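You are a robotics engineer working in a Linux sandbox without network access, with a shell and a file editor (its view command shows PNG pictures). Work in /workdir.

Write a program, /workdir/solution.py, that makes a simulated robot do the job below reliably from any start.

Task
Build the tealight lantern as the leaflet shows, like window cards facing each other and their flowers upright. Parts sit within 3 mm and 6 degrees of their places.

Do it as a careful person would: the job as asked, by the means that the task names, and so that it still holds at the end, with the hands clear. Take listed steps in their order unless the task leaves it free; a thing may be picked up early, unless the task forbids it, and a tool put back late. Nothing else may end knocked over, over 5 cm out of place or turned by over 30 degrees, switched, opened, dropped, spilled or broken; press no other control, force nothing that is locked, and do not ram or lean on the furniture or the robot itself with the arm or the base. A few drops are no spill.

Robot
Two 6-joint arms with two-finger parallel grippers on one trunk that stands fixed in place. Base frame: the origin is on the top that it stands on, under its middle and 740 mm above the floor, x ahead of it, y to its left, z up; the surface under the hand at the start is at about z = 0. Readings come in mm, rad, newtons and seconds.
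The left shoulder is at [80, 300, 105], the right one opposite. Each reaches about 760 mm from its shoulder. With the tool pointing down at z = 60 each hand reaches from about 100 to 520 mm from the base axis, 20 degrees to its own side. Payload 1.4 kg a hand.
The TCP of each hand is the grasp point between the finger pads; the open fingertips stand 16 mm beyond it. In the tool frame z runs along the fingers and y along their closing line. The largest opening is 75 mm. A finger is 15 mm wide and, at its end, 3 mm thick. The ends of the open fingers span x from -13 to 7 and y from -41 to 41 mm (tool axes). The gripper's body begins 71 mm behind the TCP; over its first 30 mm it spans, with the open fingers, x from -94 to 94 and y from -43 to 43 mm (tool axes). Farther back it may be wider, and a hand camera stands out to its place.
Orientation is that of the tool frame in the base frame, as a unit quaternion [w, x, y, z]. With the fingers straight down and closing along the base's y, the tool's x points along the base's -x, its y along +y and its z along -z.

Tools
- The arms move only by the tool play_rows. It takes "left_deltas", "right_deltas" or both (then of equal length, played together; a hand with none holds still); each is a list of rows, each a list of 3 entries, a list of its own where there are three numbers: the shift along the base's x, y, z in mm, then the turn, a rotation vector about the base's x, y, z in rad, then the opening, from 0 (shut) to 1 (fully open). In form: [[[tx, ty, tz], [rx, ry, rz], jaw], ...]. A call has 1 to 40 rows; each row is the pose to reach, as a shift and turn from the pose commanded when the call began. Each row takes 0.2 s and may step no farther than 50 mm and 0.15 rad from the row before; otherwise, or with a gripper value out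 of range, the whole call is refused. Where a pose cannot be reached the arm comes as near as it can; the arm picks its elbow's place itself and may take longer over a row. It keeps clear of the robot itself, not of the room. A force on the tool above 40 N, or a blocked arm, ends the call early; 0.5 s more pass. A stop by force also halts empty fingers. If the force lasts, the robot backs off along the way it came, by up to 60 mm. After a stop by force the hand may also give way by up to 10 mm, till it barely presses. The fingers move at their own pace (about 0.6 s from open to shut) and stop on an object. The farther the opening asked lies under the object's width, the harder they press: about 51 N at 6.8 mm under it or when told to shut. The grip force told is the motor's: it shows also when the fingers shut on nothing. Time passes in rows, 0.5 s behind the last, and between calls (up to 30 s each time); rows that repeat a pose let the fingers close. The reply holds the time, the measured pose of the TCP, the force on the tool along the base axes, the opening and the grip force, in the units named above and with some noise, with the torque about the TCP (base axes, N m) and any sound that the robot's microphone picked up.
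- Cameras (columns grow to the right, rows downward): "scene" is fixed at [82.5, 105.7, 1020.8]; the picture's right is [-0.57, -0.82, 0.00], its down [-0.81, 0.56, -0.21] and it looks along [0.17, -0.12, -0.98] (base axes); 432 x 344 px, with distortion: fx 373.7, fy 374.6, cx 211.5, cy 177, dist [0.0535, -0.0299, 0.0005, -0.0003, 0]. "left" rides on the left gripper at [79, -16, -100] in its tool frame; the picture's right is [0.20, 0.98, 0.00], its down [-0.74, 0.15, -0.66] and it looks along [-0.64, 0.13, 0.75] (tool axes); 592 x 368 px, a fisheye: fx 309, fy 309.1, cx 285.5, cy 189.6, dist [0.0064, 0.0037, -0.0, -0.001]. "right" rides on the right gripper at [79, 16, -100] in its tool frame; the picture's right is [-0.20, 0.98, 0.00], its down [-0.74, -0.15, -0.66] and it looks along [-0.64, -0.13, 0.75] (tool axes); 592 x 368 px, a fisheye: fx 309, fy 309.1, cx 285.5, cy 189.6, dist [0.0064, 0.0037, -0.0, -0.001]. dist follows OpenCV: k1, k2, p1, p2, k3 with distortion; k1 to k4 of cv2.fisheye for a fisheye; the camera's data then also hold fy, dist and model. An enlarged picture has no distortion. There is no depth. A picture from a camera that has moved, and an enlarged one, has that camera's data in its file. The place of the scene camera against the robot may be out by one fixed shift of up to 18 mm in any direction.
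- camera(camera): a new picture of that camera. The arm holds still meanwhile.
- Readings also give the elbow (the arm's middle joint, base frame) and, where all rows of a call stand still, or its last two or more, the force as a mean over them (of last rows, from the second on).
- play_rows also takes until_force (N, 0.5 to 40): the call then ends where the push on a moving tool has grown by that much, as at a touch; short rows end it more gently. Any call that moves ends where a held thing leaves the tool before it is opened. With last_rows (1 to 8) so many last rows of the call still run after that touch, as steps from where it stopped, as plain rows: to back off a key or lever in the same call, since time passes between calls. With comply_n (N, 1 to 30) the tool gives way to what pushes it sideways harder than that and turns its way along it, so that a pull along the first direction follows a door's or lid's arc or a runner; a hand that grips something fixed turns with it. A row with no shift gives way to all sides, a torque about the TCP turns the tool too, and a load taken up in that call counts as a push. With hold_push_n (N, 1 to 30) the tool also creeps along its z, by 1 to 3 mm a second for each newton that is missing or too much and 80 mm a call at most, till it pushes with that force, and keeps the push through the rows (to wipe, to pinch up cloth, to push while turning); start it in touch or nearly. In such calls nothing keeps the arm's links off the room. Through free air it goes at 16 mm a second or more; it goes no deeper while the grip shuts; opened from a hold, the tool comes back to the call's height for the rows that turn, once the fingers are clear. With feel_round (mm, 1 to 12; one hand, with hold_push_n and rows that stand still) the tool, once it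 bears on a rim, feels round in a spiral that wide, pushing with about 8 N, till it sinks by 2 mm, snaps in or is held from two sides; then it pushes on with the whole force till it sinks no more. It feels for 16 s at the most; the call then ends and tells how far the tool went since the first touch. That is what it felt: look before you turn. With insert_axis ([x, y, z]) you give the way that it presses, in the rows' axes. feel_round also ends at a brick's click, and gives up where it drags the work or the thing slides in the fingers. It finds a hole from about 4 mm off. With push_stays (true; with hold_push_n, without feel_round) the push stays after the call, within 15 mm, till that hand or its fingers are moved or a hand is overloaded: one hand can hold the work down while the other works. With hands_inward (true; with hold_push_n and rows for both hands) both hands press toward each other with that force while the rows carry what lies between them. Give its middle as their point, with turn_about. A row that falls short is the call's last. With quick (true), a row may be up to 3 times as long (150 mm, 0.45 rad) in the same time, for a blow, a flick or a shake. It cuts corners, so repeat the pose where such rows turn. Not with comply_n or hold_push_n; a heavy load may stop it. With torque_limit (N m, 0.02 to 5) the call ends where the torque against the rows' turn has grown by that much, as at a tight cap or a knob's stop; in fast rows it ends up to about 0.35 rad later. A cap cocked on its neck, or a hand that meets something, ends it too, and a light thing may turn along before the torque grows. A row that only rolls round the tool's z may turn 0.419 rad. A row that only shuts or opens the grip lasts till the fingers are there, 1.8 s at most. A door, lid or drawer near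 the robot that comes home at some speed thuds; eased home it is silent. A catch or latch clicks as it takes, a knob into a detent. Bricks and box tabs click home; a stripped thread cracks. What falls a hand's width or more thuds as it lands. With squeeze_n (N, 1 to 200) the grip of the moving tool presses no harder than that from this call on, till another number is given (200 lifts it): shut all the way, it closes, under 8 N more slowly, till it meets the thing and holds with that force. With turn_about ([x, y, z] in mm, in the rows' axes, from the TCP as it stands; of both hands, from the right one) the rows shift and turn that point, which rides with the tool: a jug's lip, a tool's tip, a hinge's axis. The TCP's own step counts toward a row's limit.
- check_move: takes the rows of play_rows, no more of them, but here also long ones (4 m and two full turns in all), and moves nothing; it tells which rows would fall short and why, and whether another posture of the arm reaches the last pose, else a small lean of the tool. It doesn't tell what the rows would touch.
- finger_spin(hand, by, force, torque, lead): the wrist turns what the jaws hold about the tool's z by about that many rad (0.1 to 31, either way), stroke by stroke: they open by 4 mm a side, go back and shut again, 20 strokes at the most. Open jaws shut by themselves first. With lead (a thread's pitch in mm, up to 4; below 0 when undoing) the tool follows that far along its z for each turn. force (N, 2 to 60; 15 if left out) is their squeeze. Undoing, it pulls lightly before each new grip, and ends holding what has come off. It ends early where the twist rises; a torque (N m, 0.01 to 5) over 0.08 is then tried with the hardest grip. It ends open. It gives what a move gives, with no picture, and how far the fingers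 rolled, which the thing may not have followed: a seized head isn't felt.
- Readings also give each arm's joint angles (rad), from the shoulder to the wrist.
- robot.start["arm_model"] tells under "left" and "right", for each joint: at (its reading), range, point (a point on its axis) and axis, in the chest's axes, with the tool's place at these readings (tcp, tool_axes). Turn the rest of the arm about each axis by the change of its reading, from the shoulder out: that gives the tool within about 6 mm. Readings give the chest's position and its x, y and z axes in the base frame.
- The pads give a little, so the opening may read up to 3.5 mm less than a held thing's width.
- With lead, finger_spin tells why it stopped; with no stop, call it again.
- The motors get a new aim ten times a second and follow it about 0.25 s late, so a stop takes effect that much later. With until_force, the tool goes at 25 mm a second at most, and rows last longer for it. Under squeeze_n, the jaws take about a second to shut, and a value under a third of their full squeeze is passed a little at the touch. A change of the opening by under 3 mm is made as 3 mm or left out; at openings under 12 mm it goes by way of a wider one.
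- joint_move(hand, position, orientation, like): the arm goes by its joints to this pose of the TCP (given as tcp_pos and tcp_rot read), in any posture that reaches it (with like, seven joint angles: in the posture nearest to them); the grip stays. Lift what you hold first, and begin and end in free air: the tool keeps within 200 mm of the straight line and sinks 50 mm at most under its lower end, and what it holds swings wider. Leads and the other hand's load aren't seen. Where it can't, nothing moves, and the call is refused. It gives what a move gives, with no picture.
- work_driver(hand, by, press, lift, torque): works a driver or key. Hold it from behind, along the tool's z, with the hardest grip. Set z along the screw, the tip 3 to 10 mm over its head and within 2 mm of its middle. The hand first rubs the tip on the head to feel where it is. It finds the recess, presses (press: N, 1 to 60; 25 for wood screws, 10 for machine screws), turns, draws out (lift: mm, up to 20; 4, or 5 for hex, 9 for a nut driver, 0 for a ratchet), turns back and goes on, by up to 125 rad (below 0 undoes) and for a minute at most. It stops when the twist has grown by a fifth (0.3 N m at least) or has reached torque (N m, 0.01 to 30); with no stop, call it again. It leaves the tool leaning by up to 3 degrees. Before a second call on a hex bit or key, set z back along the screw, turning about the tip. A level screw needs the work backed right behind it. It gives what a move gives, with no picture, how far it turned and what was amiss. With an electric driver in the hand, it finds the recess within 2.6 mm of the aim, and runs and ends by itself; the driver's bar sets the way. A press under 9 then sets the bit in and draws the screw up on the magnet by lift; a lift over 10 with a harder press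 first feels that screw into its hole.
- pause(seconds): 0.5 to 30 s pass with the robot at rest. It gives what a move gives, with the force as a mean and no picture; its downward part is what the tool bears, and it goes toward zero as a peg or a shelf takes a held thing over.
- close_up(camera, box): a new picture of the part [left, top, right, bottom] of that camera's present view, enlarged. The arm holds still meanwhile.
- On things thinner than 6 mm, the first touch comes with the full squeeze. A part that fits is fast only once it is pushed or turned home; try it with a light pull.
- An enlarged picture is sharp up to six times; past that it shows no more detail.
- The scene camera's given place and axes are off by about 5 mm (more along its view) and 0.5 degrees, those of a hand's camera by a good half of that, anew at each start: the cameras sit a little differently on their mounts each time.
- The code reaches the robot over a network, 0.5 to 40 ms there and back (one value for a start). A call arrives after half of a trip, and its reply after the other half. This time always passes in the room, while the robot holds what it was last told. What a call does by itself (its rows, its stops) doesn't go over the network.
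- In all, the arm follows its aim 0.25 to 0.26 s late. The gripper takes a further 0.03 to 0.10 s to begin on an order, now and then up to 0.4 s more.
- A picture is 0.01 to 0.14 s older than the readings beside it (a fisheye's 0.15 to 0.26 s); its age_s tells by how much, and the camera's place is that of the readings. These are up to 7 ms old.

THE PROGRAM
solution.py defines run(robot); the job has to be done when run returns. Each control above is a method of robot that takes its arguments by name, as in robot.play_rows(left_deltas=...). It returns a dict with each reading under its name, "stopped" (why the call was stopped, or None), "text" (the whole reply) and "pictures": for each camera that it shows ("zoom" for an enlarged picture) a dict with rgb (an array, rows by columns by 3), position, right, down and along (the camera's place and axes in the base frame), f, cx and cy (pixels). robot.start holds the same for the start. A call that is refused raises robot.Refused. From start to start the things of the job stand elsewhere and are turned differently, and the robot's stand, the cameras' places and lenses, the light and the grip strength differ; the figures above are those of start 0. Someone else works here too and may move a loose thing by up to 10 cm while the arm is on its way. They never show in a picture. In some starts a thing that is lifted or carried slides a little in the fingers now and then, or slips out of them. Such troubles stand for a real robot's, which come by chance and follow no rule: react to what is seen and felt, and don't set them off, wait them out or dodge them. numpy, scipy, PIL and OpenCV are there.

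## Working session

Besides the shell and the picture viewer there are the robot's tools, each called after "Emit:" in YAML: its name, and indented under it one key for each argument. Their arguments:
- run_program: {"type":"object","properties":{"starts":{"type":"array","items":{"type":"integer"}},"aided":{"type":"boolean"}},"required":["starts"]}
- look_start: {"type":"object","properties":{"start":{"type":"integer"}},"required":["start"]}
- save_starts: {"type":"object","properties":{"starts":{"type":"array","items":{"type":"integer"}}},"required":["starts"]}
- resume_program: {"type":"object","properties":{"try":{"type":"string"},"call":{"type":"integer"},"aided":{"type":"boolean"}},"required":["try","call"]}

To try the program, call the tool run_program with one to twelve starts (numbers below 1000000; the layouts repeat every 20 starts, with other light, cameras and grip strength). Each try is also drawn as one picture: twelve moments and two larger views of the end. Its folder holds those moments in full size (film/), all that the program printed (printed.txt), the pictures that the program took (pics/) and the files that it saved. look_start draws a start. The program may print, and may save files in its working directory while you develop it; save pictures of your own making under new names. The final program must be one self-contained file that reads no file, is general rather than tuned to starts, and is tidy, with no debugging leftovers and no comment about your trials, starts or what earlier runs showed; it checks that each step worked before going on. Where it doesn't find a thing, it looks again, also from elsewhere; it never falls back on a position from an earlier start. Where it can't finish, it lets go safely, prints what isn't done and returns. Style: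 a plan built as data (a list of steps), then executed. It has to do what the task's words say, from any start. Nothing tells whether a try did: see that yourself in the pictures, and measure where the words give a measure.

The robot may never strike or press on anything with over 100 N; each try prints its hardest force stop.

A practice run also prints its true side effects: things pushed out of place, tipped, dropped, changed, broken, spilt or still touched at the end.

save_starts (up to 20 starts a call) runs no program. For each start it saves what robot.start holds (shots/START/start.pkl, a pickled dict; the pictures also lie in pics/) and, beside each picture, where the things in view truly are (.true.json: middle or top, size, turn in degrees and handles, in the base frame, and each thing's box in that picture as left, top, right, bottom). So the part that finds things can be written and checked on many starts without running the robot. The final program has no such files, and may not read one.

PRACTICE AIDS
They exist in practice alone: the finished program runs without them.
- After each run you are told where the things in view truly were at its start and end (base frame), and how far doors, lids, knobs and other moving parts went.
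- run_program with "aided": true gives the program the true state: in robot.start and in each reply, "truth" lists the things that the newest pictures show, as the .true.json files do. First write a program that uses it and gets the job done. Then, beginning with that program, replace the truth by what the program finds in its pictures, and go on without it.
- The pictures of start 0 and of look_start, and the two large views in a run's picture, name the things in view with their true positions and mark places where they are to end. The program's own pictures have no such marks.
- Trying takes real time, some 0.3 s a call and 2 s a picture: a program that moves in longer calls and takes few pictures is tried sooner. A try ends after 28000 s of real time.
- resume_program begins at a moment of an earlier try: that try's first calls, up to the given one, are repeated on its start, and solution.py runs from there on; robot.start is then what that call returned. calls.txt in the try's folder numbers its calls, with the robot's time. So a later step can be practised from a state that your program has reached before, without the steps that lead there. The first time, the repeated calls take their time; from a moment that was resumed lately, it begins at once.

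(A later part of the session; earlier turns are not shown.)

View /workdir/pics/m.png

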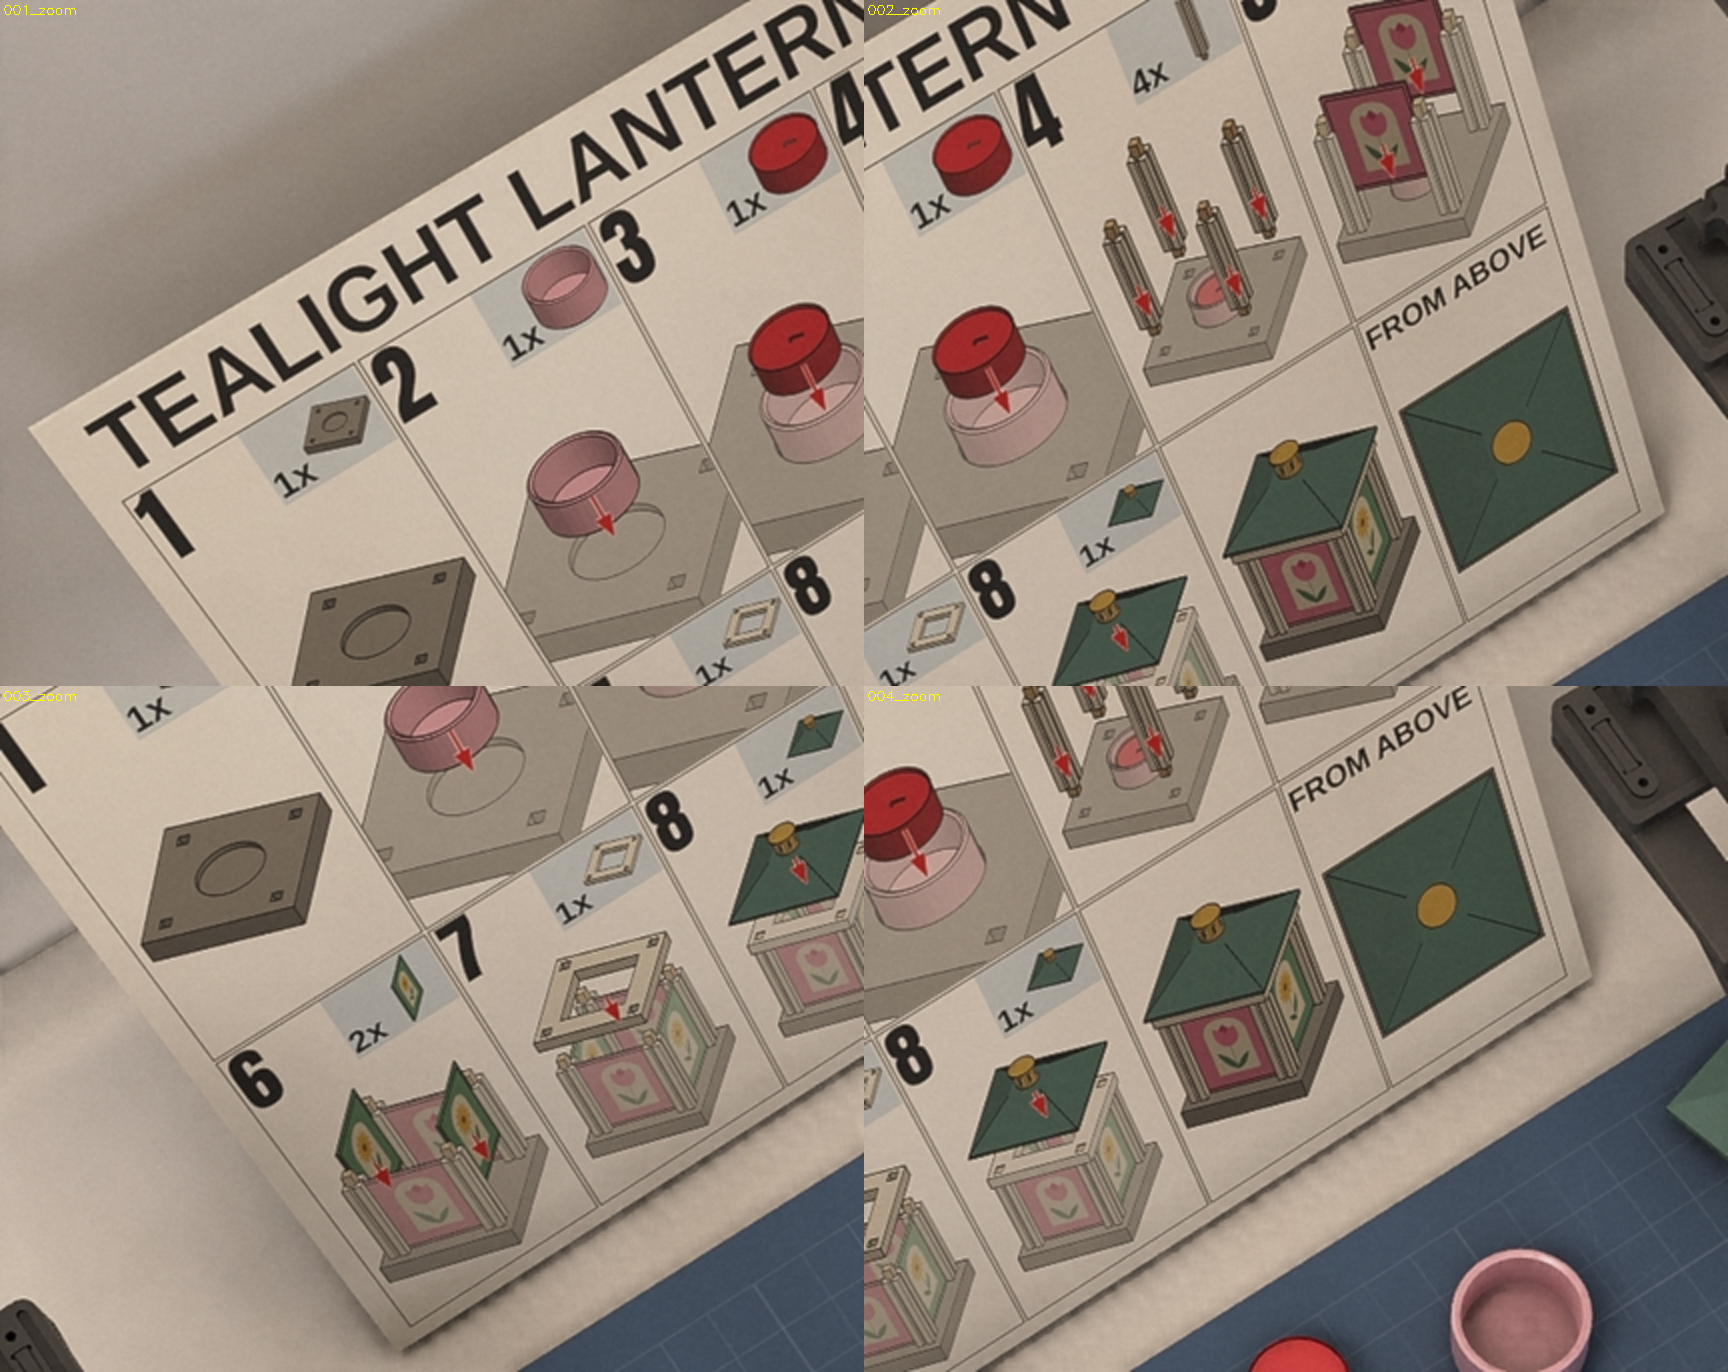

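View /workdir/pics/m2.png

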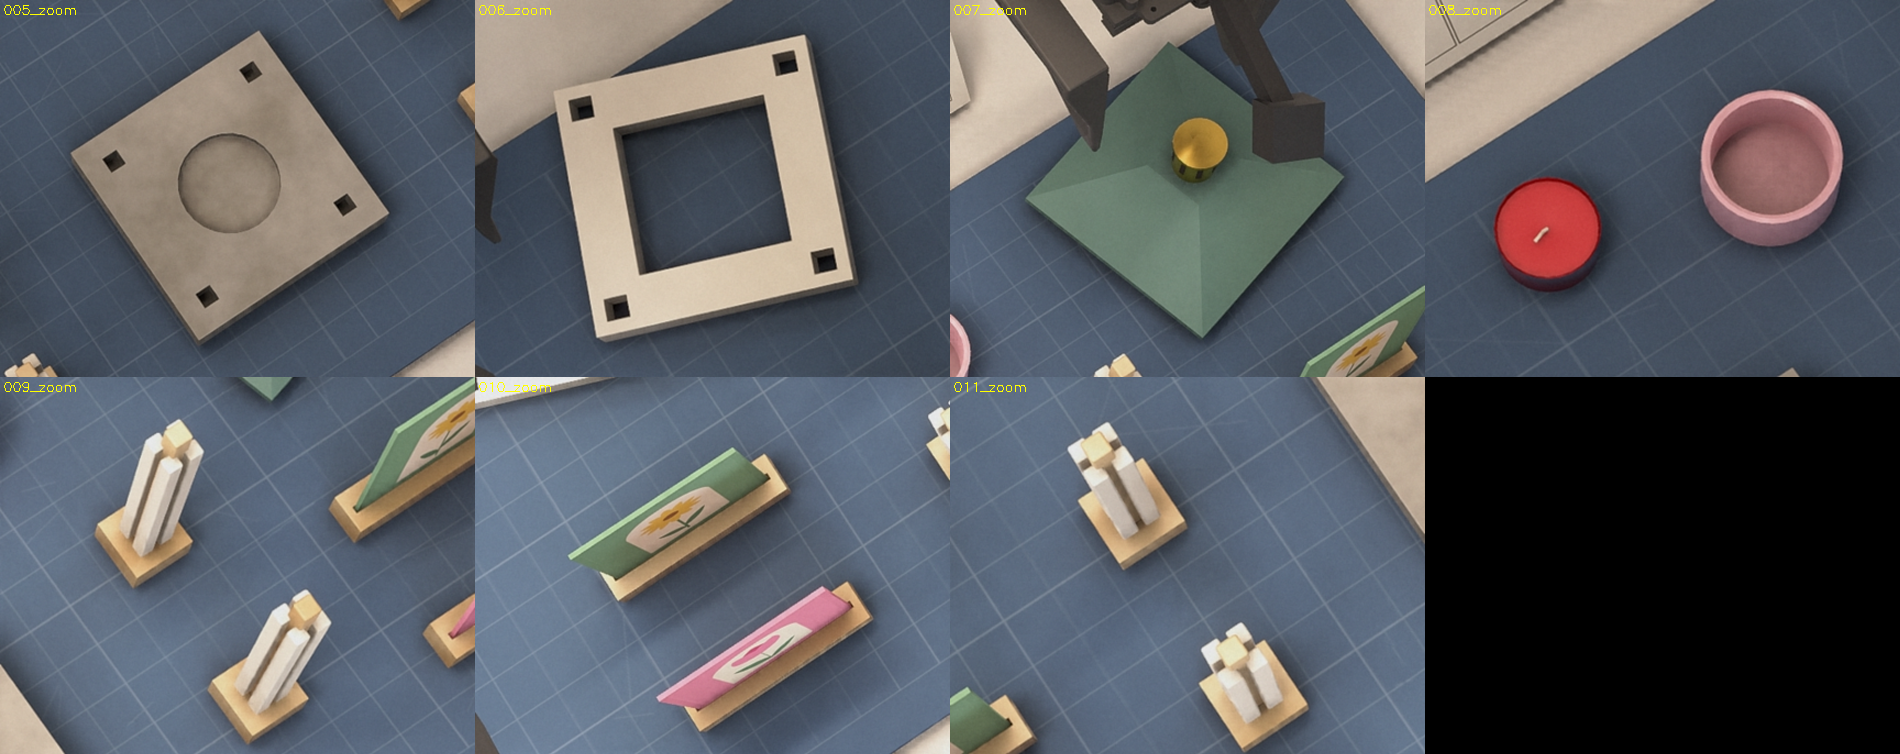

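View /workdir/pics/m3.png

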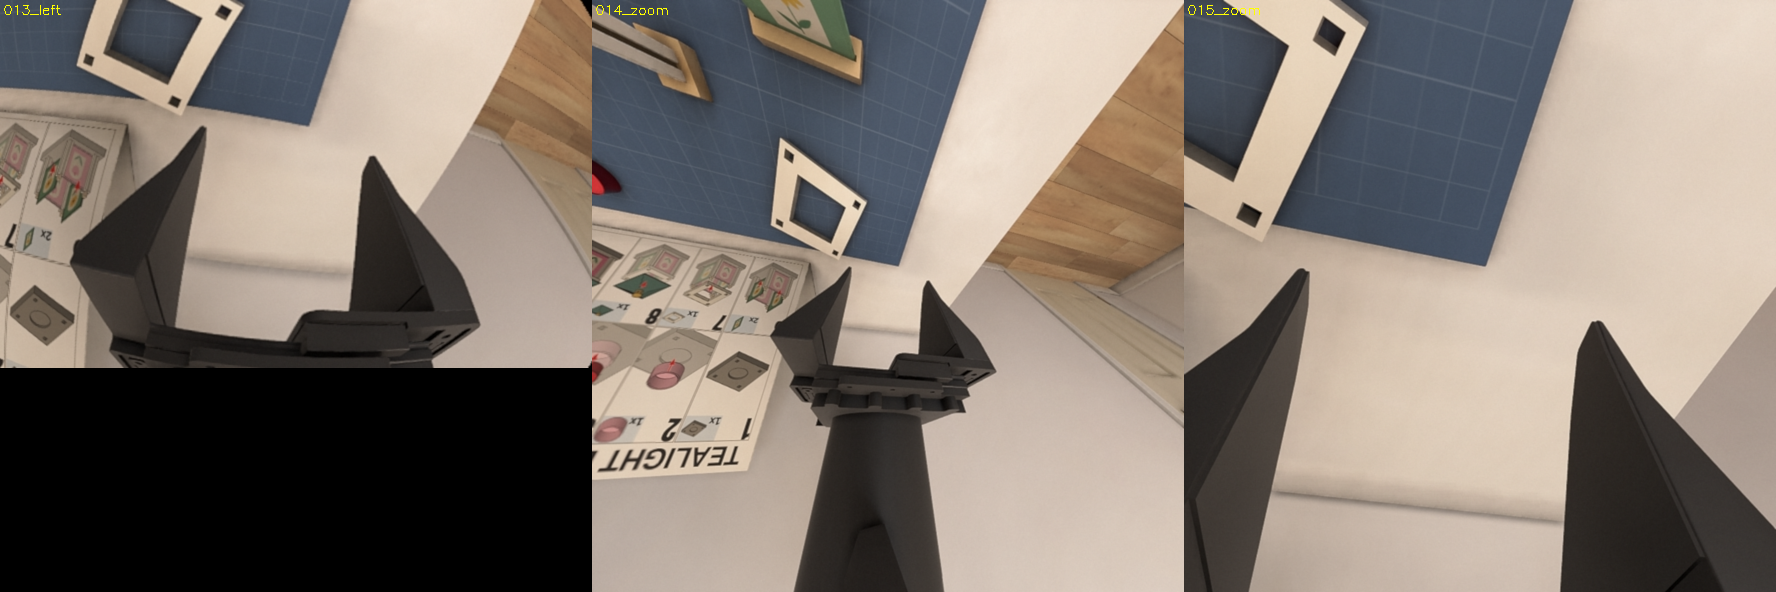

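```bash
cd /workdir; mkdir -p src; cat > src/a_geom.py <<'EOF'
import itertools
import math

import cv2
import numpy as np
from scipy.spatial.transform import Rotation

# ---------------------------------------------------------------- poses (4 x 4, mm)

X, Y, Z = np.eye(3)
DEG = math.pi / 180
HANDS = ("left", "right")


def rot(vector):
    return cv2.Rodrigues(np.asarray(vector, float))[0]


def rotvec(matrix):
    return Rotation.from_matrix(matrix).as_rotvec()


def pose(position=(0, 0, 0), rotation=None):
    T = np.eye(4)
    T[:3, 3] = position
    if rotation is not None:
        T[:3, :3] = rotation
    return T


def flat_pose(x, y, z, yaw=0.0):
    return pose((x, y, z), rot(Z * yaw))


def inverse(T):
    return pose(-T[:3, :3].T @ T[:3, 3], T[:3, :3].T)


def apply(T, points):
    return np.asarray(points, float) @ T[:3, :3].T + T[:3, 3]


def shifted(T, shift):
    return pose(T[:3, 3] + shift, T[:3, :3])


def nudged(T, step):
    """T shifted by step[:3] and turned about its own origin by step[3:], in world axes."""
    return pose(T[:3, 3] + step[:3], rot(step[3:]) @ T[:3, :3])


def difference(goal, T):
    """The step for which nudged(T, step) is goal."""
    return np.r_[goal[:3, 3] - T[:3, 3], rotvec(goal[:3, :3] @ T[:3, :3].T)]


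def norm(vector):
    return float(np.linalg.norm(vector))


def unit(vector):
    return vector / np.maximum(np.linalg.norm(vector, axis=-1, keepdims=True), 1e-12)


def yaw_of(T):
    return math.atan2(T[1, 0] - T[0, 1], T[0, 0] + T[1, 1])


def tilt_of(T):
    return math.acos(np.clip(T[2, 2], -1, 1))


def wrap(angle, period=2 * math.pi):
    return (angle + period / 2) % period - period / 2


def tool_pose(position, heading, lean):
    """Fingers down, then leaned so that they point towards the heading; they close across it."""
    return pose(position, rot(Z * heading) @ rot(-Y * lean) @ np.diag([-1.0, 1.0, -1.0]))


# ---------------------------------------------------------------- kinematics

class Chain:
    """The six joints of one arm, from the model that the robot gives."""

    def __init__(self, model, chest):
        self.used = [i for i, axis in enumerate(model["axis"]) if any(axis)]
        self.at = np.array(model["at"])[self.used]
        self.low, self.high = np.array(model["range"])[self.used].T
        self.points = apply(chest, np.array(model["point"])[self.used])
        self.axes = unit(np.array(model["axis"])[self.used] @ chest[:3, :3].T)
        axes = Rotation.from_matrix(np.array(model["tool_axes"]).T).as_matrix()
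        self.tool = chest @ pose(model["tcp"], axes)

    def frames(self, q):
        """The tool's pose, and a point and the axis of each joint."""
        R, p = np.eye(3), np.zeros(3)
        points, axes = np.empty((6, 3)), np.empty((6, 3))
        for j in range(6):
            points[j], axes[j] = R @ self.points[j] + p, R @ self.axes[j]
            R = R @ rot(self.axes[j] * (q[j] - self.at[j]))
            p = points[j] - R @ self.points[j]
        return pose(p, R) @ self.tool, points, axes

    def forward(self, q):
        return self.frames(q)[0]

    def jacobian(self, q):
        T, points, axes = self.frames(q)
        return T, np.vstack([np.cross(axes, T[:3, 3] - points).T, axes.T])

    def solve(self, goal, seed=None, margin=0.0):
        """Joint angles for a tool pose that keep a margin to their ends, or None."""
        q = np.array(self.at if seed is None else seed, float)
        weight = np.array([1, 1, 1, 200, 200, 200.0])
        for _ in range(40):
            T, J = self.jacobian(q)
            error, J = difference(goal, T) * weight, J * weight[:, None]
            if norm(error) < 0.005:
                return q if self.slack(q) >= margin else None
            step = np.linalg.solve(J.T @ J + 4.0 * np.eye(6), J.T @ error)
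            q = np.clip(q + step * min(1.0, 0.5 / np.abs(step).max()), self.low - 0.3, self.high + 0.3)
        return None

    def slack(self, q):
        return min((q - self.low).min(), (self.high - q).min())

EOF
cat > tools/reach.py <<'EOF'
exec(open('/workdir/src/a_geom.py').read())
import pickle
np.set_printoptions(precision=2,suppress=True,linewidth=200)
d=pickle.load(open('/workdir/shots/0/start.pkl','rb'))
ch=Chain(d['arm_model']['left'],pose((0,0,105)))
def row(name,pts,hs,ts):
    print(name)
    for h in hs:
        for t in ts:
            o=[]
            for p in pts:
                q=ch.solve(tool_pose(p,h*DEG,t*DEG),margin=-1)
                if q is None: o.append('   none ')
                else:
                    s=np.minimum(q-ch.low,ch.high-q); o.append('%5.2f(%d)'%(s.min(),s.argmin()+1))
            print('  h',h,'t',t,' '.join(o))
B=[(260,-60),(309,-110),(326,-50),(312,110),(265,75)]
row('card high',[(x+42,y,228) for x,y in B]+[(x-42,y,228) for x,y in B],[-90],[25,30,35,40,45])
row('card high side',[(x,y+42,228) for x,y in B]+[(x,y-42,228) for x,y in B],[0],[25,30,35,40,45,50])
row('card pick',[(x-65,y+255,z) for z in (95,150) for x,y in B],[-90],[0,15,25,30,35,40,45])
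row('card pick daisy',[(x,y+255,z) for z in (95,150) for x,y in B],[-90,90],[25,35,45])
row('post place',[(x+s*42,y+42,135) for s in(1,-1) for x,y in B],[0,-90],[0,10,20,30])
row('post pick',[(x+s*40,y+140,135) for s in(1,-1) for x,y in B],[0,-90],[0,10,20,30])
EOF
python3 tools/reach.py
```

```text
card high
  h -90 t 25 -0.09(4)    none     none  -0.03(4)  0.07(4)  0.14(4)    none   0.03(4)  0.07(4)  0.15(4)
  h -90 t 30  0.12(4)    none     none   0.03(4)  0.14(4)  0.28(4)  0.06(4)  0.18(4)  0.13(4)  0.22(4)
  h -90 t 35  0.27(4)    none   0.04(4)  0.09(4)  0.21(4)  0.41(4)  0.27(4)  0.32(4)  0.19(4)  0.29(4)
  h -90 t 40  0.41(4)  0.12(4)  0.24(4)  0.15(4)  0.29(4)  0.54(4)  0.44(4)  0.45(4)  0.24(4)  0.37(4)
  h -90 t 45  0.55(4)  0.39(4)  0.40(4)  0.20(4)  0.36(4)  0.66(4)  0.60(4)  0.58(4)  0.29(4)  0.44(4)
card high side
  h 0 t 25 -0.08(4)    none  -0.09(4)  0.18(4)  0.11(4)    none     none     none   0.10(4)  0.03(4)
  h 0 t 30 -0.01(4)    none   0.03(4)  0.26(4)  0.18(4)    none     none     none   0.18(4)  0.09(4)
  h 0 t 35  0.06(4) -0.15(4)  0.14(4)  0.35(4)  0.24(4)    none     none     none   0.27(4)  0.16(4)
  h 0 t 40  0.13(4)  0.02(4)  0.24(4)  0.44(4)  0.30(4)    none     none     none   0.35(4)  0.22(4)
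  h 0 t 45  0.19(4)  0.14(4)  0.34(4)  0.52(4)  0.37(4) -0.12(4)    none   0.01(4)  0.44(4)  0.28(4)
  h 0 t 50  0.26(4)  0.25(4)  0.45(4)  0.62(4)  0.43(4)  0.00(4)    none   0.18(4)  0.53(4)  0.35(4)
card pick
  h -90 t 0  0.30(4)  0.34(4)  0.33(4)  0.29(4)  0.20(4)  0.08(4)  0.12(4)  0.12(4)  0.07(4) -0.01(4)
  h -90 t 15  0.38(4)  0.48(4)  0.41(4)  0.14(6)  0.14(4)  0.17(4)  0.26(4)  0.19(4) -0.02(4) -0.07(4)
  h -90 t 25  0.41(4)  0.56(4)  0.43(4) -0.02(6)  0.04(6)  0.20(4)  0.34(4)  0.22(4) -0.11(4) -0.15(4)
  h -90 t 30  0.42(4)  0.59(4)  0.44(4) -0.11(6) -0.07(6)  0.21(4)  0.38(4)  0.22(4) -0.16(4) -0.20(4)
  h -90 t 35  0.41(4)  0.63(4)  0.44(4) -0.19(6) -0.17(6)  0.21(4)  0.41(4)  0.22(4) -0.21(4) -0.25(4)
  h -90 t 40  0.40(4)  0.66(4)  0.43(4) -0.28(6) -0.28(6)  0.19(4)  0.44(4)  0.21(4) -0.28(6)    none 
  h -90 t 45  0.37(4)  0.69(4)  0.41(4)    none     none   0.16(4)  0.47(4)  0.19(4)    none     none 
card pick daisy
  h -90 t 25  0.46(4)  0.54(4)  0.44(4)  0.09(6)  0.17(6)  0.24(4)  0.32(4)  0.22(4) -0.05(4) -0.04(4)
  h -90 t 35  0.47(4)  0.61(4)  0.45(4) -0.05(6) -0.00(6)  0.25(4)  0.39(4)  0.23(4) -0.15(4) -0.13(4)
  h -90 t 45  0.46(4)  0.67(4)  0.44(4) -0.22(6) -0.19(6)  0.24(4)  0.45(4)  0.22(4) -0.28(4) -0.24(4)
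  h 90 t 25 -0.15(6) -0.20(6)  0.01(6)  0.39(4)  0.29(4) -0.15(6) -0.20(6) -0.09(4)  0.17(4)  0.08(4)
  h 90 t 35 -0.30(6)    none  -0.13(6)  0.37(4)  0.24(4) -0.30(6)    none  -0.21(4)  0.15(4)  0.02(4)
  h 90 t 45    none     none  -0.28(6)  0.33(4)  0.12(6)    none     none     none   0.11(4) -0.07(4)
post place
  h 0 t 0 -0.05(4)    none     none   0.11(4)  0.14(4)  0.09(4) -0.14(4)  0.02(4)  0.18(4)  0.18(4)
  h 0 t 10  0.13(4)    none   0.01(4)  0.30(4)  0.30(4)  0.19(4)  0.04(4)  0.17(4)  0.31(4)  0.28(4)
  h 0 t 20  0.29(4)  0.07(4)  0.26(4)  0.48(4)  0.45(4)  0.28(4)  0.18(4)  0.31(4)  0.44(4)  0.37(4)
  h 0 t 30  0.44(4)  0.31(4)  0.47(4)  0.67(4)  0.60(4)  0.36(4)  0.31(4)  0.44(4)  0.56(4)  0.45(4)
  h -90 t 0 -0.08(4)    none     none   0.13(4)  0.15(4)  0.05(4)    none  -0.01(4)  0.18(4)  0.18(4)
  h -90 t 10  0.16(4)    none   0.01(4)  0.22(4)  0.26(4)  0.27(4)  0.10(4)  0.21(4)  0.27(4)  0.29(4)
  h -90 t 20  0.38(4)  0.17(4)  0.26(4)  0.30(4)  0.37(4)  0.47(4)  0.37(4)  0.41(4)  0.35(4)  0.40(4)
  h -90 t 30  0.58(4)  0.46(4)  0.47(4)  0.37(4)  0.47(4)  0.67(4)  0.62(4)  0.61(4)  0.42(4)  0.50(4)
post pick
  h 0 t 0  0.12(4) -0.05(4)  0.02(4)  0.15(4)  0.17(4)  0.17(4)  0.10(4)  0.14(4)  0.18(4)  0.16(4)
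  h 0 t 10  0.27(4)  0.16(4)  0.23(4)  0.33(4)  0.33(4)  0.27(4)  0.24(4)  0.28(4)  0.31(4)  0.27(4)
  h 0 t 20  0.42(4)  0.35(4)  0.43(4)  0.52(4)  0.49(4)  0.36(4)  0.36(4)  0.42(4)  0.45(4)  0.37(4)
  h 0 t 30  0.57(4)  0.54(4)  0.62(4)  0.71(4)  0.64(4)  0.44(4)  0.48(4)  0.56(4)  0.58(4)  0.46(4)
  h -90 t 0  0.12(4) -0.04(4)  0.05(4)  0.17(4)  0.18(4)  0.17(4)  0.09(4)  0.14(4)  0.17(4)  0.15(4)
  h -90 t 10  0.26(4)  0.15(4)  0.18(4)  0.19(4)  0.23(4)  0.31(4)  0.27(4)  0.28(4)  0.19(4)  0.20(4)
  h -90 t 20  0.39(4)  0.33(4)  0.31(4)  0.20(4)  0.26(4)  0.44(4)  0.43(4)  0.40(4)  0.19(4)  0.22(4)
  h -90 t 30  0.52(4)  0.50(4)  0.44(4)  0.19(4)  0.27(4)  0.58(4)  0.60(4)  0.52(4)  0.17(4)  0.22(4)
```

```bash
cd /workdir; cat > src/x_exp1.py <<'EOF'
import pickle
class Rig:
    def __init__(s,robot):
        s.r=robot; s.log=[]; s.last=dict(robot.start)
        s.ch={h:Chain(robot.start['arm_model'][h],pose((0,0,105))) for h in HANDS}
        s.cmd={}; s.log.append(('start',{},robot.start,{}))
    def call(s,name,**k):
        r=getattr(s.r,name)(**k); s.last.update(r)
        s.log.append((name,k,r,{h:c.copy() for h,c in s.cmd.items()})); return r
    def read(s,h):
        w,x,y,z=s.last[h+'_tcp_rot']; return pose(s.last[h+'_tcp_pos'],Rotation.from_quat([x,y,z,w]).as_matrix())
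    def q(s,h): return np.array(s.last[h+'_joint angles'])[s.ch[h].used]
    def jm(s,h,T):
        x,y,z,w=Rotation.from_matrix(T[:3,:3]).as_quat(); s.cmd[h]=T
        return s.call('joint_move',hand=h,position=T[:3,3].tolist(),orientation=[w,x,y,z])
    def rows(s,h,Ts,jaw=1,**k):
        rows=[]
        for T in Ts:
            d=difference(T,s.cmd[h]); rows.append([d[:3].tolist(),d[3:].tolist(),jaw])
        s.cmd[h]=Ts[-1]
        return s.call('play_rows',**{h+'_deltas':rows},**k)
    def line(s,h,T,hold=2,jaw=1):
        d=difference(T,s.cmd[h]); n=int(max(norm(d[:3])/30,norm(d[3:])/0.12))+1
        return s.rows(h,[nudged(s.cmd[h],d*(i+1)/n) for i in range(n)]+[T]*hold,jaw)
    def show(s,h,tag):
        d=difference(s.read(h),s.cmd[h]); qc=s.ch[h].solve(s.cmd[h],s.q(h),-1)
        print(tag,s.last['clock'],'d',d[:3].round(1),(d[3:]/DEG).round(2),'dq',((s.q(h)-qc)*1000).round(0),'F',s.last[h+'_wrist_force'],s.last['stopped'])
def run(robot):
    np.set_printoptions(suppress=True,linewidth=200)
    g=Rig(robot); rng=np.random.default_rng(1)
    base=np.array([t for t in robot.start['truth'] if t['name']=='lantern base'][0]['centre'])
    try:
      for h,sg in (('left',1),('right',-1)):
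        r=g.jm(h,tool_pose((380,sg*300,200),0,25*DEG)); print(r['text'][-600:]); g.show(h,'jm')
        g.call('pause',seconds=1); g.show(h,'pause')
        g.rows(h,[g.cmd[h]]); g.show(h,'null')
        n=0
        while n<14:
            hd=-sg*rng.uniform(0,100)*DEG; ln=rng.uniform(0,35)*DEG
            p=base+rot(Z*hd)@np.array([-rng.uniform(20,200),rng.uniform(-100,100),0]); p[2]=rng.uniform(170,230)
            T=tool_pose(p,hd,ln); T=nudged(T,np.r_[0,0,0,rng.normal(0,0.1,3)])
            c=apply(T,[79,-16*sg,-100]); v=T[:3,:3].T@(base-c)
            if g.ch[h].solve(T,margin=0.08) is None or c[0]<110: continue
            if not 16*DEG<math.atan2(-v[0],v[2])<35*DEG: continue
            d=difference(T,g.cmd[h])
            if any(g.ch[h].solve(nudged(g.cmd[h],d*k/5),margin=0.02) is None for k in range(1,5)): continue
            n+=1
            g.line(h,T,3); g.show(h,'pose%d'%n)
            p=g.call('camera',camera=h)['pictures'][h]
            v=np.array([p['right'],p['down'],p['along']])@(base+[0,0,10]-p['position']); th=math.atan2(norm(v[:2]),v[2]); uv=unit(v[:2])*th*p['f']+[p['cx'],p['cy']]
            if n%2:
                u0=int(np.clip(uv[0]-100,0,392)); v0=int(np.clip(uv[1]-100,0,168))
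                g.call('close_up',camera=h,box=[u0,v0,u0+200,v0+200])
        T=tool_pose((base[0],base[1]+42*sg,175),-sg*90*DEG,30*DEG)
        g.line(h,T,0); g.show(h,'at')
        for i in range(3): g.call('pause',seconds=0.5); g.show(h,'pause')
        for ax in range(3):
            for st in [1]*8+[-1]*16+[1]*8:
                g.rows(h,[shifted(g.cmd[h],np.eye(3)[ax]*st*1.0)]); g.show(h,'step %d %d %s'%(ax,st,g.read(h)[:3,3]))
        g.line(h,tool_pose((300,sg*250,200),-sg*40*DEG,25*DEG))
        g.line(h,tool_pose((380,sg*300,200),0,25*DEG))
    finally:
        pickle.dump(g.log,open('log.pkl','wb'))
EOF
cat src/a_geom.py src/x_exp1.py > solution.py
```

```text
(no output)
```

Emit:
run_program:
  starts: [0,1]
  aided: true

```text
start 0: the program ran to its end; ended at 224 s after 280 calls; force stops 0; side effects: none; picture: runs/004_start0/film.png
truly, at the start (base frame, mm): lantern base middle [260.0, -57.0, 18.0], turned -91.0 degrees; frosted holder middle [384.0, -153.0, 21.0], turned 116.0 degrees; cherry tealight middle [409.0, -75.0, 17.0], turned 95.0 degrees; grooved post middle [221.0, 83.0, 70.0], turned -91.0 degrees; grooved post middle [301.0, 82.0, 70.0], turned -91.0 degrees; grooved post middle [218.0, -197.0, 70.0], turned -91.0 degrees; grooved post middle [298.0, -198.0, 70.0], turned -91.0 degrees; tulip window card middle [198.0, 199.0, 57.0], turned -91.0 degrees; tulip window card middle [192.0, -311.0, 57.0], turned -91.0 degrees; daisy window card middle [263.0, 198.0, 57.0], turned -91.0 degrees; daisy window card middle [257.0, -312.0, 57.0], turned -91.0 degrees; square frame middle [393.0, 189.0, 15.0], turned 68.0 degrees; lantern roof middle [384.0, -315.0, 39.0], turned -75.0 degrees; blue project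 board middle [295.0, -57.0, 11.0], turned -91.0 degrees; leaflet middle [584.0, -50.0, 133.0], turned -90.0 degrees
truly, at the end (base frame, mm): lantern base middle [260.0, -57.0, 18.0], turned -91.0 degrees; frosted holder middle [384.0, -153.0, 21.0], turned 116.0 degrees; cherry tealight middle [409.0, -75.0, 17.0], turned 95.0 degrees; grooved post middle [221.0, 83.0, 70.0], turned -91.0 degrees; grooved post middle [301.0, 82.0, 70.0], turned -91.0 degrees; grooved post middle [218.0, -197.0, 70.0], turned -91.0 degrees; grooved post middle [298.0, -198.0, 70.0], turned -91.0 degrees; tulip window card middle [198.0, 199.0, 57.0], turned -91.0 degrees; tulip window card middle [192.0, -311.0, 57.0], turned -91.0 degrees; daisy window card middle [263.0, 198.0, 57.0], turned -91.0 degrees; daisy window card middle [257.0, -312.0, 57.0], turned -91.0 degrees; square frame middle [393.0, 189.0, 15.0], turned 68.0 degrees; lantern roof middle [384.0, -315.0, 39.0], turned -75.0 degrees; blue project board middle [295.0, -57.0, 11.0], turned -91.0 degrees; leaflet middle [584.0, -50.0, 133.0], turned -90.0 degrees
 [-0.26 -0.1   0.06] dq [-5.  1. -8. 12.  2. -7.] F [0.4, 1.3, 0.7] None
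step 2 -1 [ 260.5 -101.1  178.5] 207.4 d [ 0.5 -2.1  2.5] [-0.26 -0.1   0.06] dq [ -5.   1. -12.  16.   2.  -7.] F [1.0, -0.4, 1.2] None
step 2 -1 [ 260.9 -101.2  178.5] 208.1 d [ 0.9 -2.2  3.5] [-0.26 -0.1   0.06] dq [ -7.   2. -15.  18.   2.  -7.] F [1.1, 0.3, 1.0] None
step 2 -1 [ 260.6 -100.7  177.4] 208.8 d [ 0.6 -1.7  3.4] [-0.18 -0.18  0.04] dq [ -5.   3. -16.  19.   2.  -7.] F [1.1, -0.4, 0.6] None
step 2 -1 [ 260.8 -100.7  176.6] 209.6 d [ 0.8 -1.7  3.6] [-0.16 -0.2   0.11] dq [ -5.   3. -17.  19.   2.  -7.] F [1.1, 0.1, 2.7] None
step 2 -1 [ 260.3 -101.1  175.3] 210.3 d [ 0.3 -2.1  3.3] [-0.34 -0.02  0.08] dq [ -5.   2. -17.  20.   2.  -7.] F [0.5, 0.4, 2.0] None
step 2 -1 [ 260.5 -100.9  173.5] 211.0 d [ 0.5 -1.9  2.5] [-0.34 -0.02  0.08] dq [ -5.   2. -16.  19.   2.  -7.] F [1.6, 0.8, 1.2] None
step 2 -1 [ 260.6 -100.6  173.1] 211.7 d [ 0.6 -1.6  3.1] [-0.26 -0.1   0.06] dq [ -5.   3. -17.  18.   2.  -7.] F [1.1, 0.4, 2.1] None
step 2 -1 [ 260.7 -100.6  172.2] 212.4 d [ 0.7 -1.6  3.2] [-0.34 -0.02  0.08] dq [ -5.   4. -18.  20.   2.  -7.] F [1.3, 0.2, 1.7] None
step 2 -1 [ 261.2 -100.3  171. ] 213.2 d [ 1.2 -1.3  3. ] [-0.26 -0.1   0.06] dq [ -5.   4. -17.  17.   2.  -7.] F [1.5, -0.3, 1.8] None
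step 2 -1 [ 261.  -100.3  169.3] 213.9 d [ 1.  -1.3  2.3] [-0.34 -0.02  0.08] dq [ -5.   5. -16.  16.   2.  -7.] F [0.9, 0.3, 1.0] None
step 2 1 [ 261.1 -100.1  169.3] 214.6 d [ 1.1 -1.1  1.3] [-0.34 -0.02  0.08] dq [ -3.   4. -12.  12.   2.  -7.] F [0.8, 0.3, 1.0] None
step 2 1 [ 261.1 -100.1  169.3] 215.3 d [ 1.1 -1.1  0.3] [-0.34 -0.02  0.08] dq [-5.  4. -7.  8.  2. -7.] F [0.6, 0.0, -0.4] None
step 2 1 [ 261.1 -100.1  169.3] 216.0 d [ 1.1 -1.1 -0.7] [-0.34 -0.02  0.08] dq [-3.  3. -3.  4.  2. -7.] F [1.5, 0.1, -0.1] None
step 2 1 [ 261.1 -100.1  169.3] 216.8 d [ 1.1 -1.1 -1.7] [-0.34 -0.02  0.08] dq [-3.  2.  2.  0.  2. -7.] F [0.1, -0.9, -0.6] None
step 2 1 [ 261.1 -100.   169.4] 217.5 d [ 1.1 -1.  -2.6] [-0.34 -0.02  0.08] dq [-3.  2.  6. -3.  2. -7.] F [-0.9, -1.0, -0.3] None
step 2 1 [ 261.1 -100.1  169.4] 218.2 d [ 1.1 -1.1 -3.6] [-0.34 -0.02  0.08] dq [-3.  1. 11. -7.  2. -7.] F [-0.6, 0.5, -0.6] None
step 2 1 [ 261.1 -100.1  169.5] 218.9 d [ 1.1 -1.1 -4.5] [-0.34 -0.02  0.08] dq [ -3.   1.  15. -11.   2.  -7.] F [0.0, -0.3, -1.5] None
step 2 1 [ 260.3 -100.5  169.6] 219.6 d [ 0.3 -1.5 -5.4] [-0.41  0.21  0.14] dq [ -3.  -0.  20. -10.   2.  -7.] F [-1.0, -1.2, -2.1] None

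start 1: the program ran to its end; ended at 235 s after 280 calls; force stops 0; side effects: none; picture: runs/004_start1/film.png
truly, at the start (base frame, mm): lantern base middle [315.0, 76.0, 18.0], turned -90.0 degrees; frosted holder middle [434.0, 201.0, 21.0], turned -126.0 degrees; cherry tealight middle [481.0, -28.0, 17.0], turned -32.0 degrees; grooved post middle [275.0, 216.0, 70.0], turned -90.0 degrees; grooved post middle [355.0, 216.0, 70.0], turned -90.0 degrees; grooved post middle [275.0, -64.0, 70.0], turned -90.0 degrees; grooved post middle [355.0, -64.0, 70.0], turned -90.0 degrees; tulip window card middle [250.0, 331.0, 57.0], turned -90.0 degrees; tulip window card middle [250.0, -179.0, 57.0], turned -90.0 degrees; daisy window card middle [315.0, 331.0, 57.0], turned -90.0 degrees; daisy window card middle [315.0, -179.0, 57.0], turned -90.0 degrees; square frame middle [432.0, 358.0, 15.0], turned -117.0 degrees; lantern roof middle [431.0, -221.0, 39.0], turned 5.0 degrees; blue project board middle [350.0, 76.0, 11.0], turned -90.0 degrees; leaflet middle [634.0, 50.0, 133.0], turned -90.0 degrees
truly, at the end (base frame, mm): lantern base middle [315.0, 76.0, 18.0], turned -90.0 degrees; frosted holder middle [434.0, 201.0, 21.0], turned -126.0 degrees; cherry tealight middle [481.0, -28.0, 17.0], turned -32.0 degrees; grooved post middle [275.0, 216.0, 70.0], turned -90.0 degrees; grooved post middle [355.0, 216.0, 70.0], turned -90.0 degrees; grooved post middle [275.0, -64.0, 70.0], turned -90.0 degrees; grooved post middle [355.0, -64.0, 70.0], turned -90.0 degrees; tulip window card middle [250.0, 331.0, 57.0], turned -90.0 degrees; tulip window card middle [250.0, -179.0, 57.0], turned -90.0 degrees; daisy window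 card middle [315.0, 331.0, 57.0], turned -90.0 degrees; daisy window card middle [315.0, -179.0, 57.0], turned -90.0 degrees; square frame middle [432.0, 358.0, 15.0], turned -117.0 degrees; lantern roof middle [431.0, -221.0, 39.0], turned 5.0 degrees; blue project board middle [350.0, 76.0, 11.0], turned -90.0 degrees; leaflet middle [634.0, 50.0, 133.0], turned -90.0 degrees
ne
step 2 -1 [315.   32.6 181.1] 217.0 d [ 0.  -1.4  4.1] [-0.   -0.47 -0.13] dq [ 0. -6. -7.  8.  5.  2.] F [1.2, 0.7, 1.6] None
step 2 -1 [315.5  32.5 180.9] 217.8 d [ 0.5 -1.5  4.9] [-0.   -0.43 -0.28] dq [ -2.  -5. -13.  12.   5.  -0.] F [1.5, 1.3, 1.6] None
step 2 -1 [315.4  32.9 179.7] 218.5 d [ 0.4 -1.1  4.7] [-0.   -0.43 -0.28] dq [ -2.  -4. -13.  12.   5.  -0.] F [0.0, 0.5, 1.0] None
step 2 -1 [315.2  32.7 177.4] 219.2 d [ 0.2 -1.3  3.4] [-0.18 -0.29 -0.16] dq [  0.  -3. -10.  11.   5.   2.] F [0.9, 0.9, 1.7] None
step 2 -1 [315.7  32.7 177.3] 220.0 d [ 0.7 -1.3  4.3] [-0.1  -0.37 -0.18] dq [ -2.  -2. -15.  14.   5.  -0.] F [0.6, 1.6, 1.2] None
step 2 -1 [315.1  32.2 174.8] 220.7 d [ 0.1 -1.8  2.8] [-0.26 -0.21 -0.14] dq [  0.  -1. -10.  13.   5.   2.] F [0.8, 1.5, 1.1] None
step 2 -1 [315.4  32.6 174. ] 221.4 d [ 0.4 -1.4  3. ] [-0.16 -0.27 -0.24] dq [  0.   0. -12.  13.   5.   2.] F [0.9, 1.1, 0.9] None
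step 2 -1 [315.3  32.6 172.9] 222.2 d [ 0.3 -1.4  2.9] [-0.26 -0.21 -0.14] dq [ -2.   1. -14.  13.   5.   2.] F [1.9, 1.8, 1.6] None
step 2 -1 [315.6  32.5 170.6] 222.9 d [ 0.6 -1.5  1.6] [-0.41 -0.02 -0.26] dq [ -2.   2. -10.  12.   5.   2.] F [1.3, 1.1, 2.3] None
step 2 -1 [315.2  32.8 169.1] 223.7 d [ 0.2 -1.2  1.1] [-0.41 -0.02 -0.26] dq [ 0.  3. -8. 10.  5.  2.] F [1.6, 2.3, 0.4] None
step 2 -1 [315.7  32.7 168.8] 224.4 d [ 0.7 -1.3  1.8] [-0.41 -0.02 -0.26] dq [ -2.   3. -12.  12.   5.   2.] F [1.2, 1.7, 1.1] None
step 2 1 [315.5  32.7 168.1] 225.1 d [ 0.5 -1.3  0.1] [-0.41 -0.02 -0.26] dq [-2.  3. -5.  7.  5.  2.] F [0.4, 0.2, -0.5] None
step 2 1 [315.7  32.5 168.1] 225.9 d [ 0.7 -1.5 -0.9] [-0.41 -0.02 -0.26] dq [-2.  2. -0.  2.  5.  2.] F [0.3, 1.3, 0.8] None
step 2 1 [315.4  32.7 168.2] 226.6 d [ 0.4 -1.3 -1.8] [-0.41 -0.02 -0.26] dq [ 0.  1.  5. -2.  5.  2.] F [0.4, 0.3, 0.0] None
step 2 1 [315.6  32.5 168.2] 227.4 d [ 0.6 -1.5 -2.8] [-0.41 -0.02 -0.26] dq [-2.  0. 10. -5.  5.  2.] F [0.3, 0.3, -0.3] None
step 2 1 [315.8  32.4 168.3] 228.1 d [ 0.8 -1.6 -3.7] [-0.41 -0.02 -0.26] dq [ -2.  -1.  16. -10.   5.  -0.] F [-1.2, -1.0, -1.2] None
step 2 1 [315.5  32.6 168.3] 228.8 d [ 0.5 -1.4 -4.7] [-0.41 -0.02 -0.26] dq [ -2.  -2.  21. -14.   5.   2.] F [-0.9, -1.6, -2.5] None
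step 2 1 [315.7  32.3 168.8] 229.6 d [ 0.7 -1.7 -5.2] [-0.41 -0.02 -0.26] dq [ -2.  -3.  23. -15.   5.  -0.] F [-2.0, -1.9, -3.6] None
step 2 1 [315.7  32.9 170.3] 230.3 d [ 0.7 -1.1 -4.7] [-0.34 -0.14 -0.12] dq [ -2.  -4.  24. -18.   5.  -0.] F [-2.0, -0.6, -2.1] None
```

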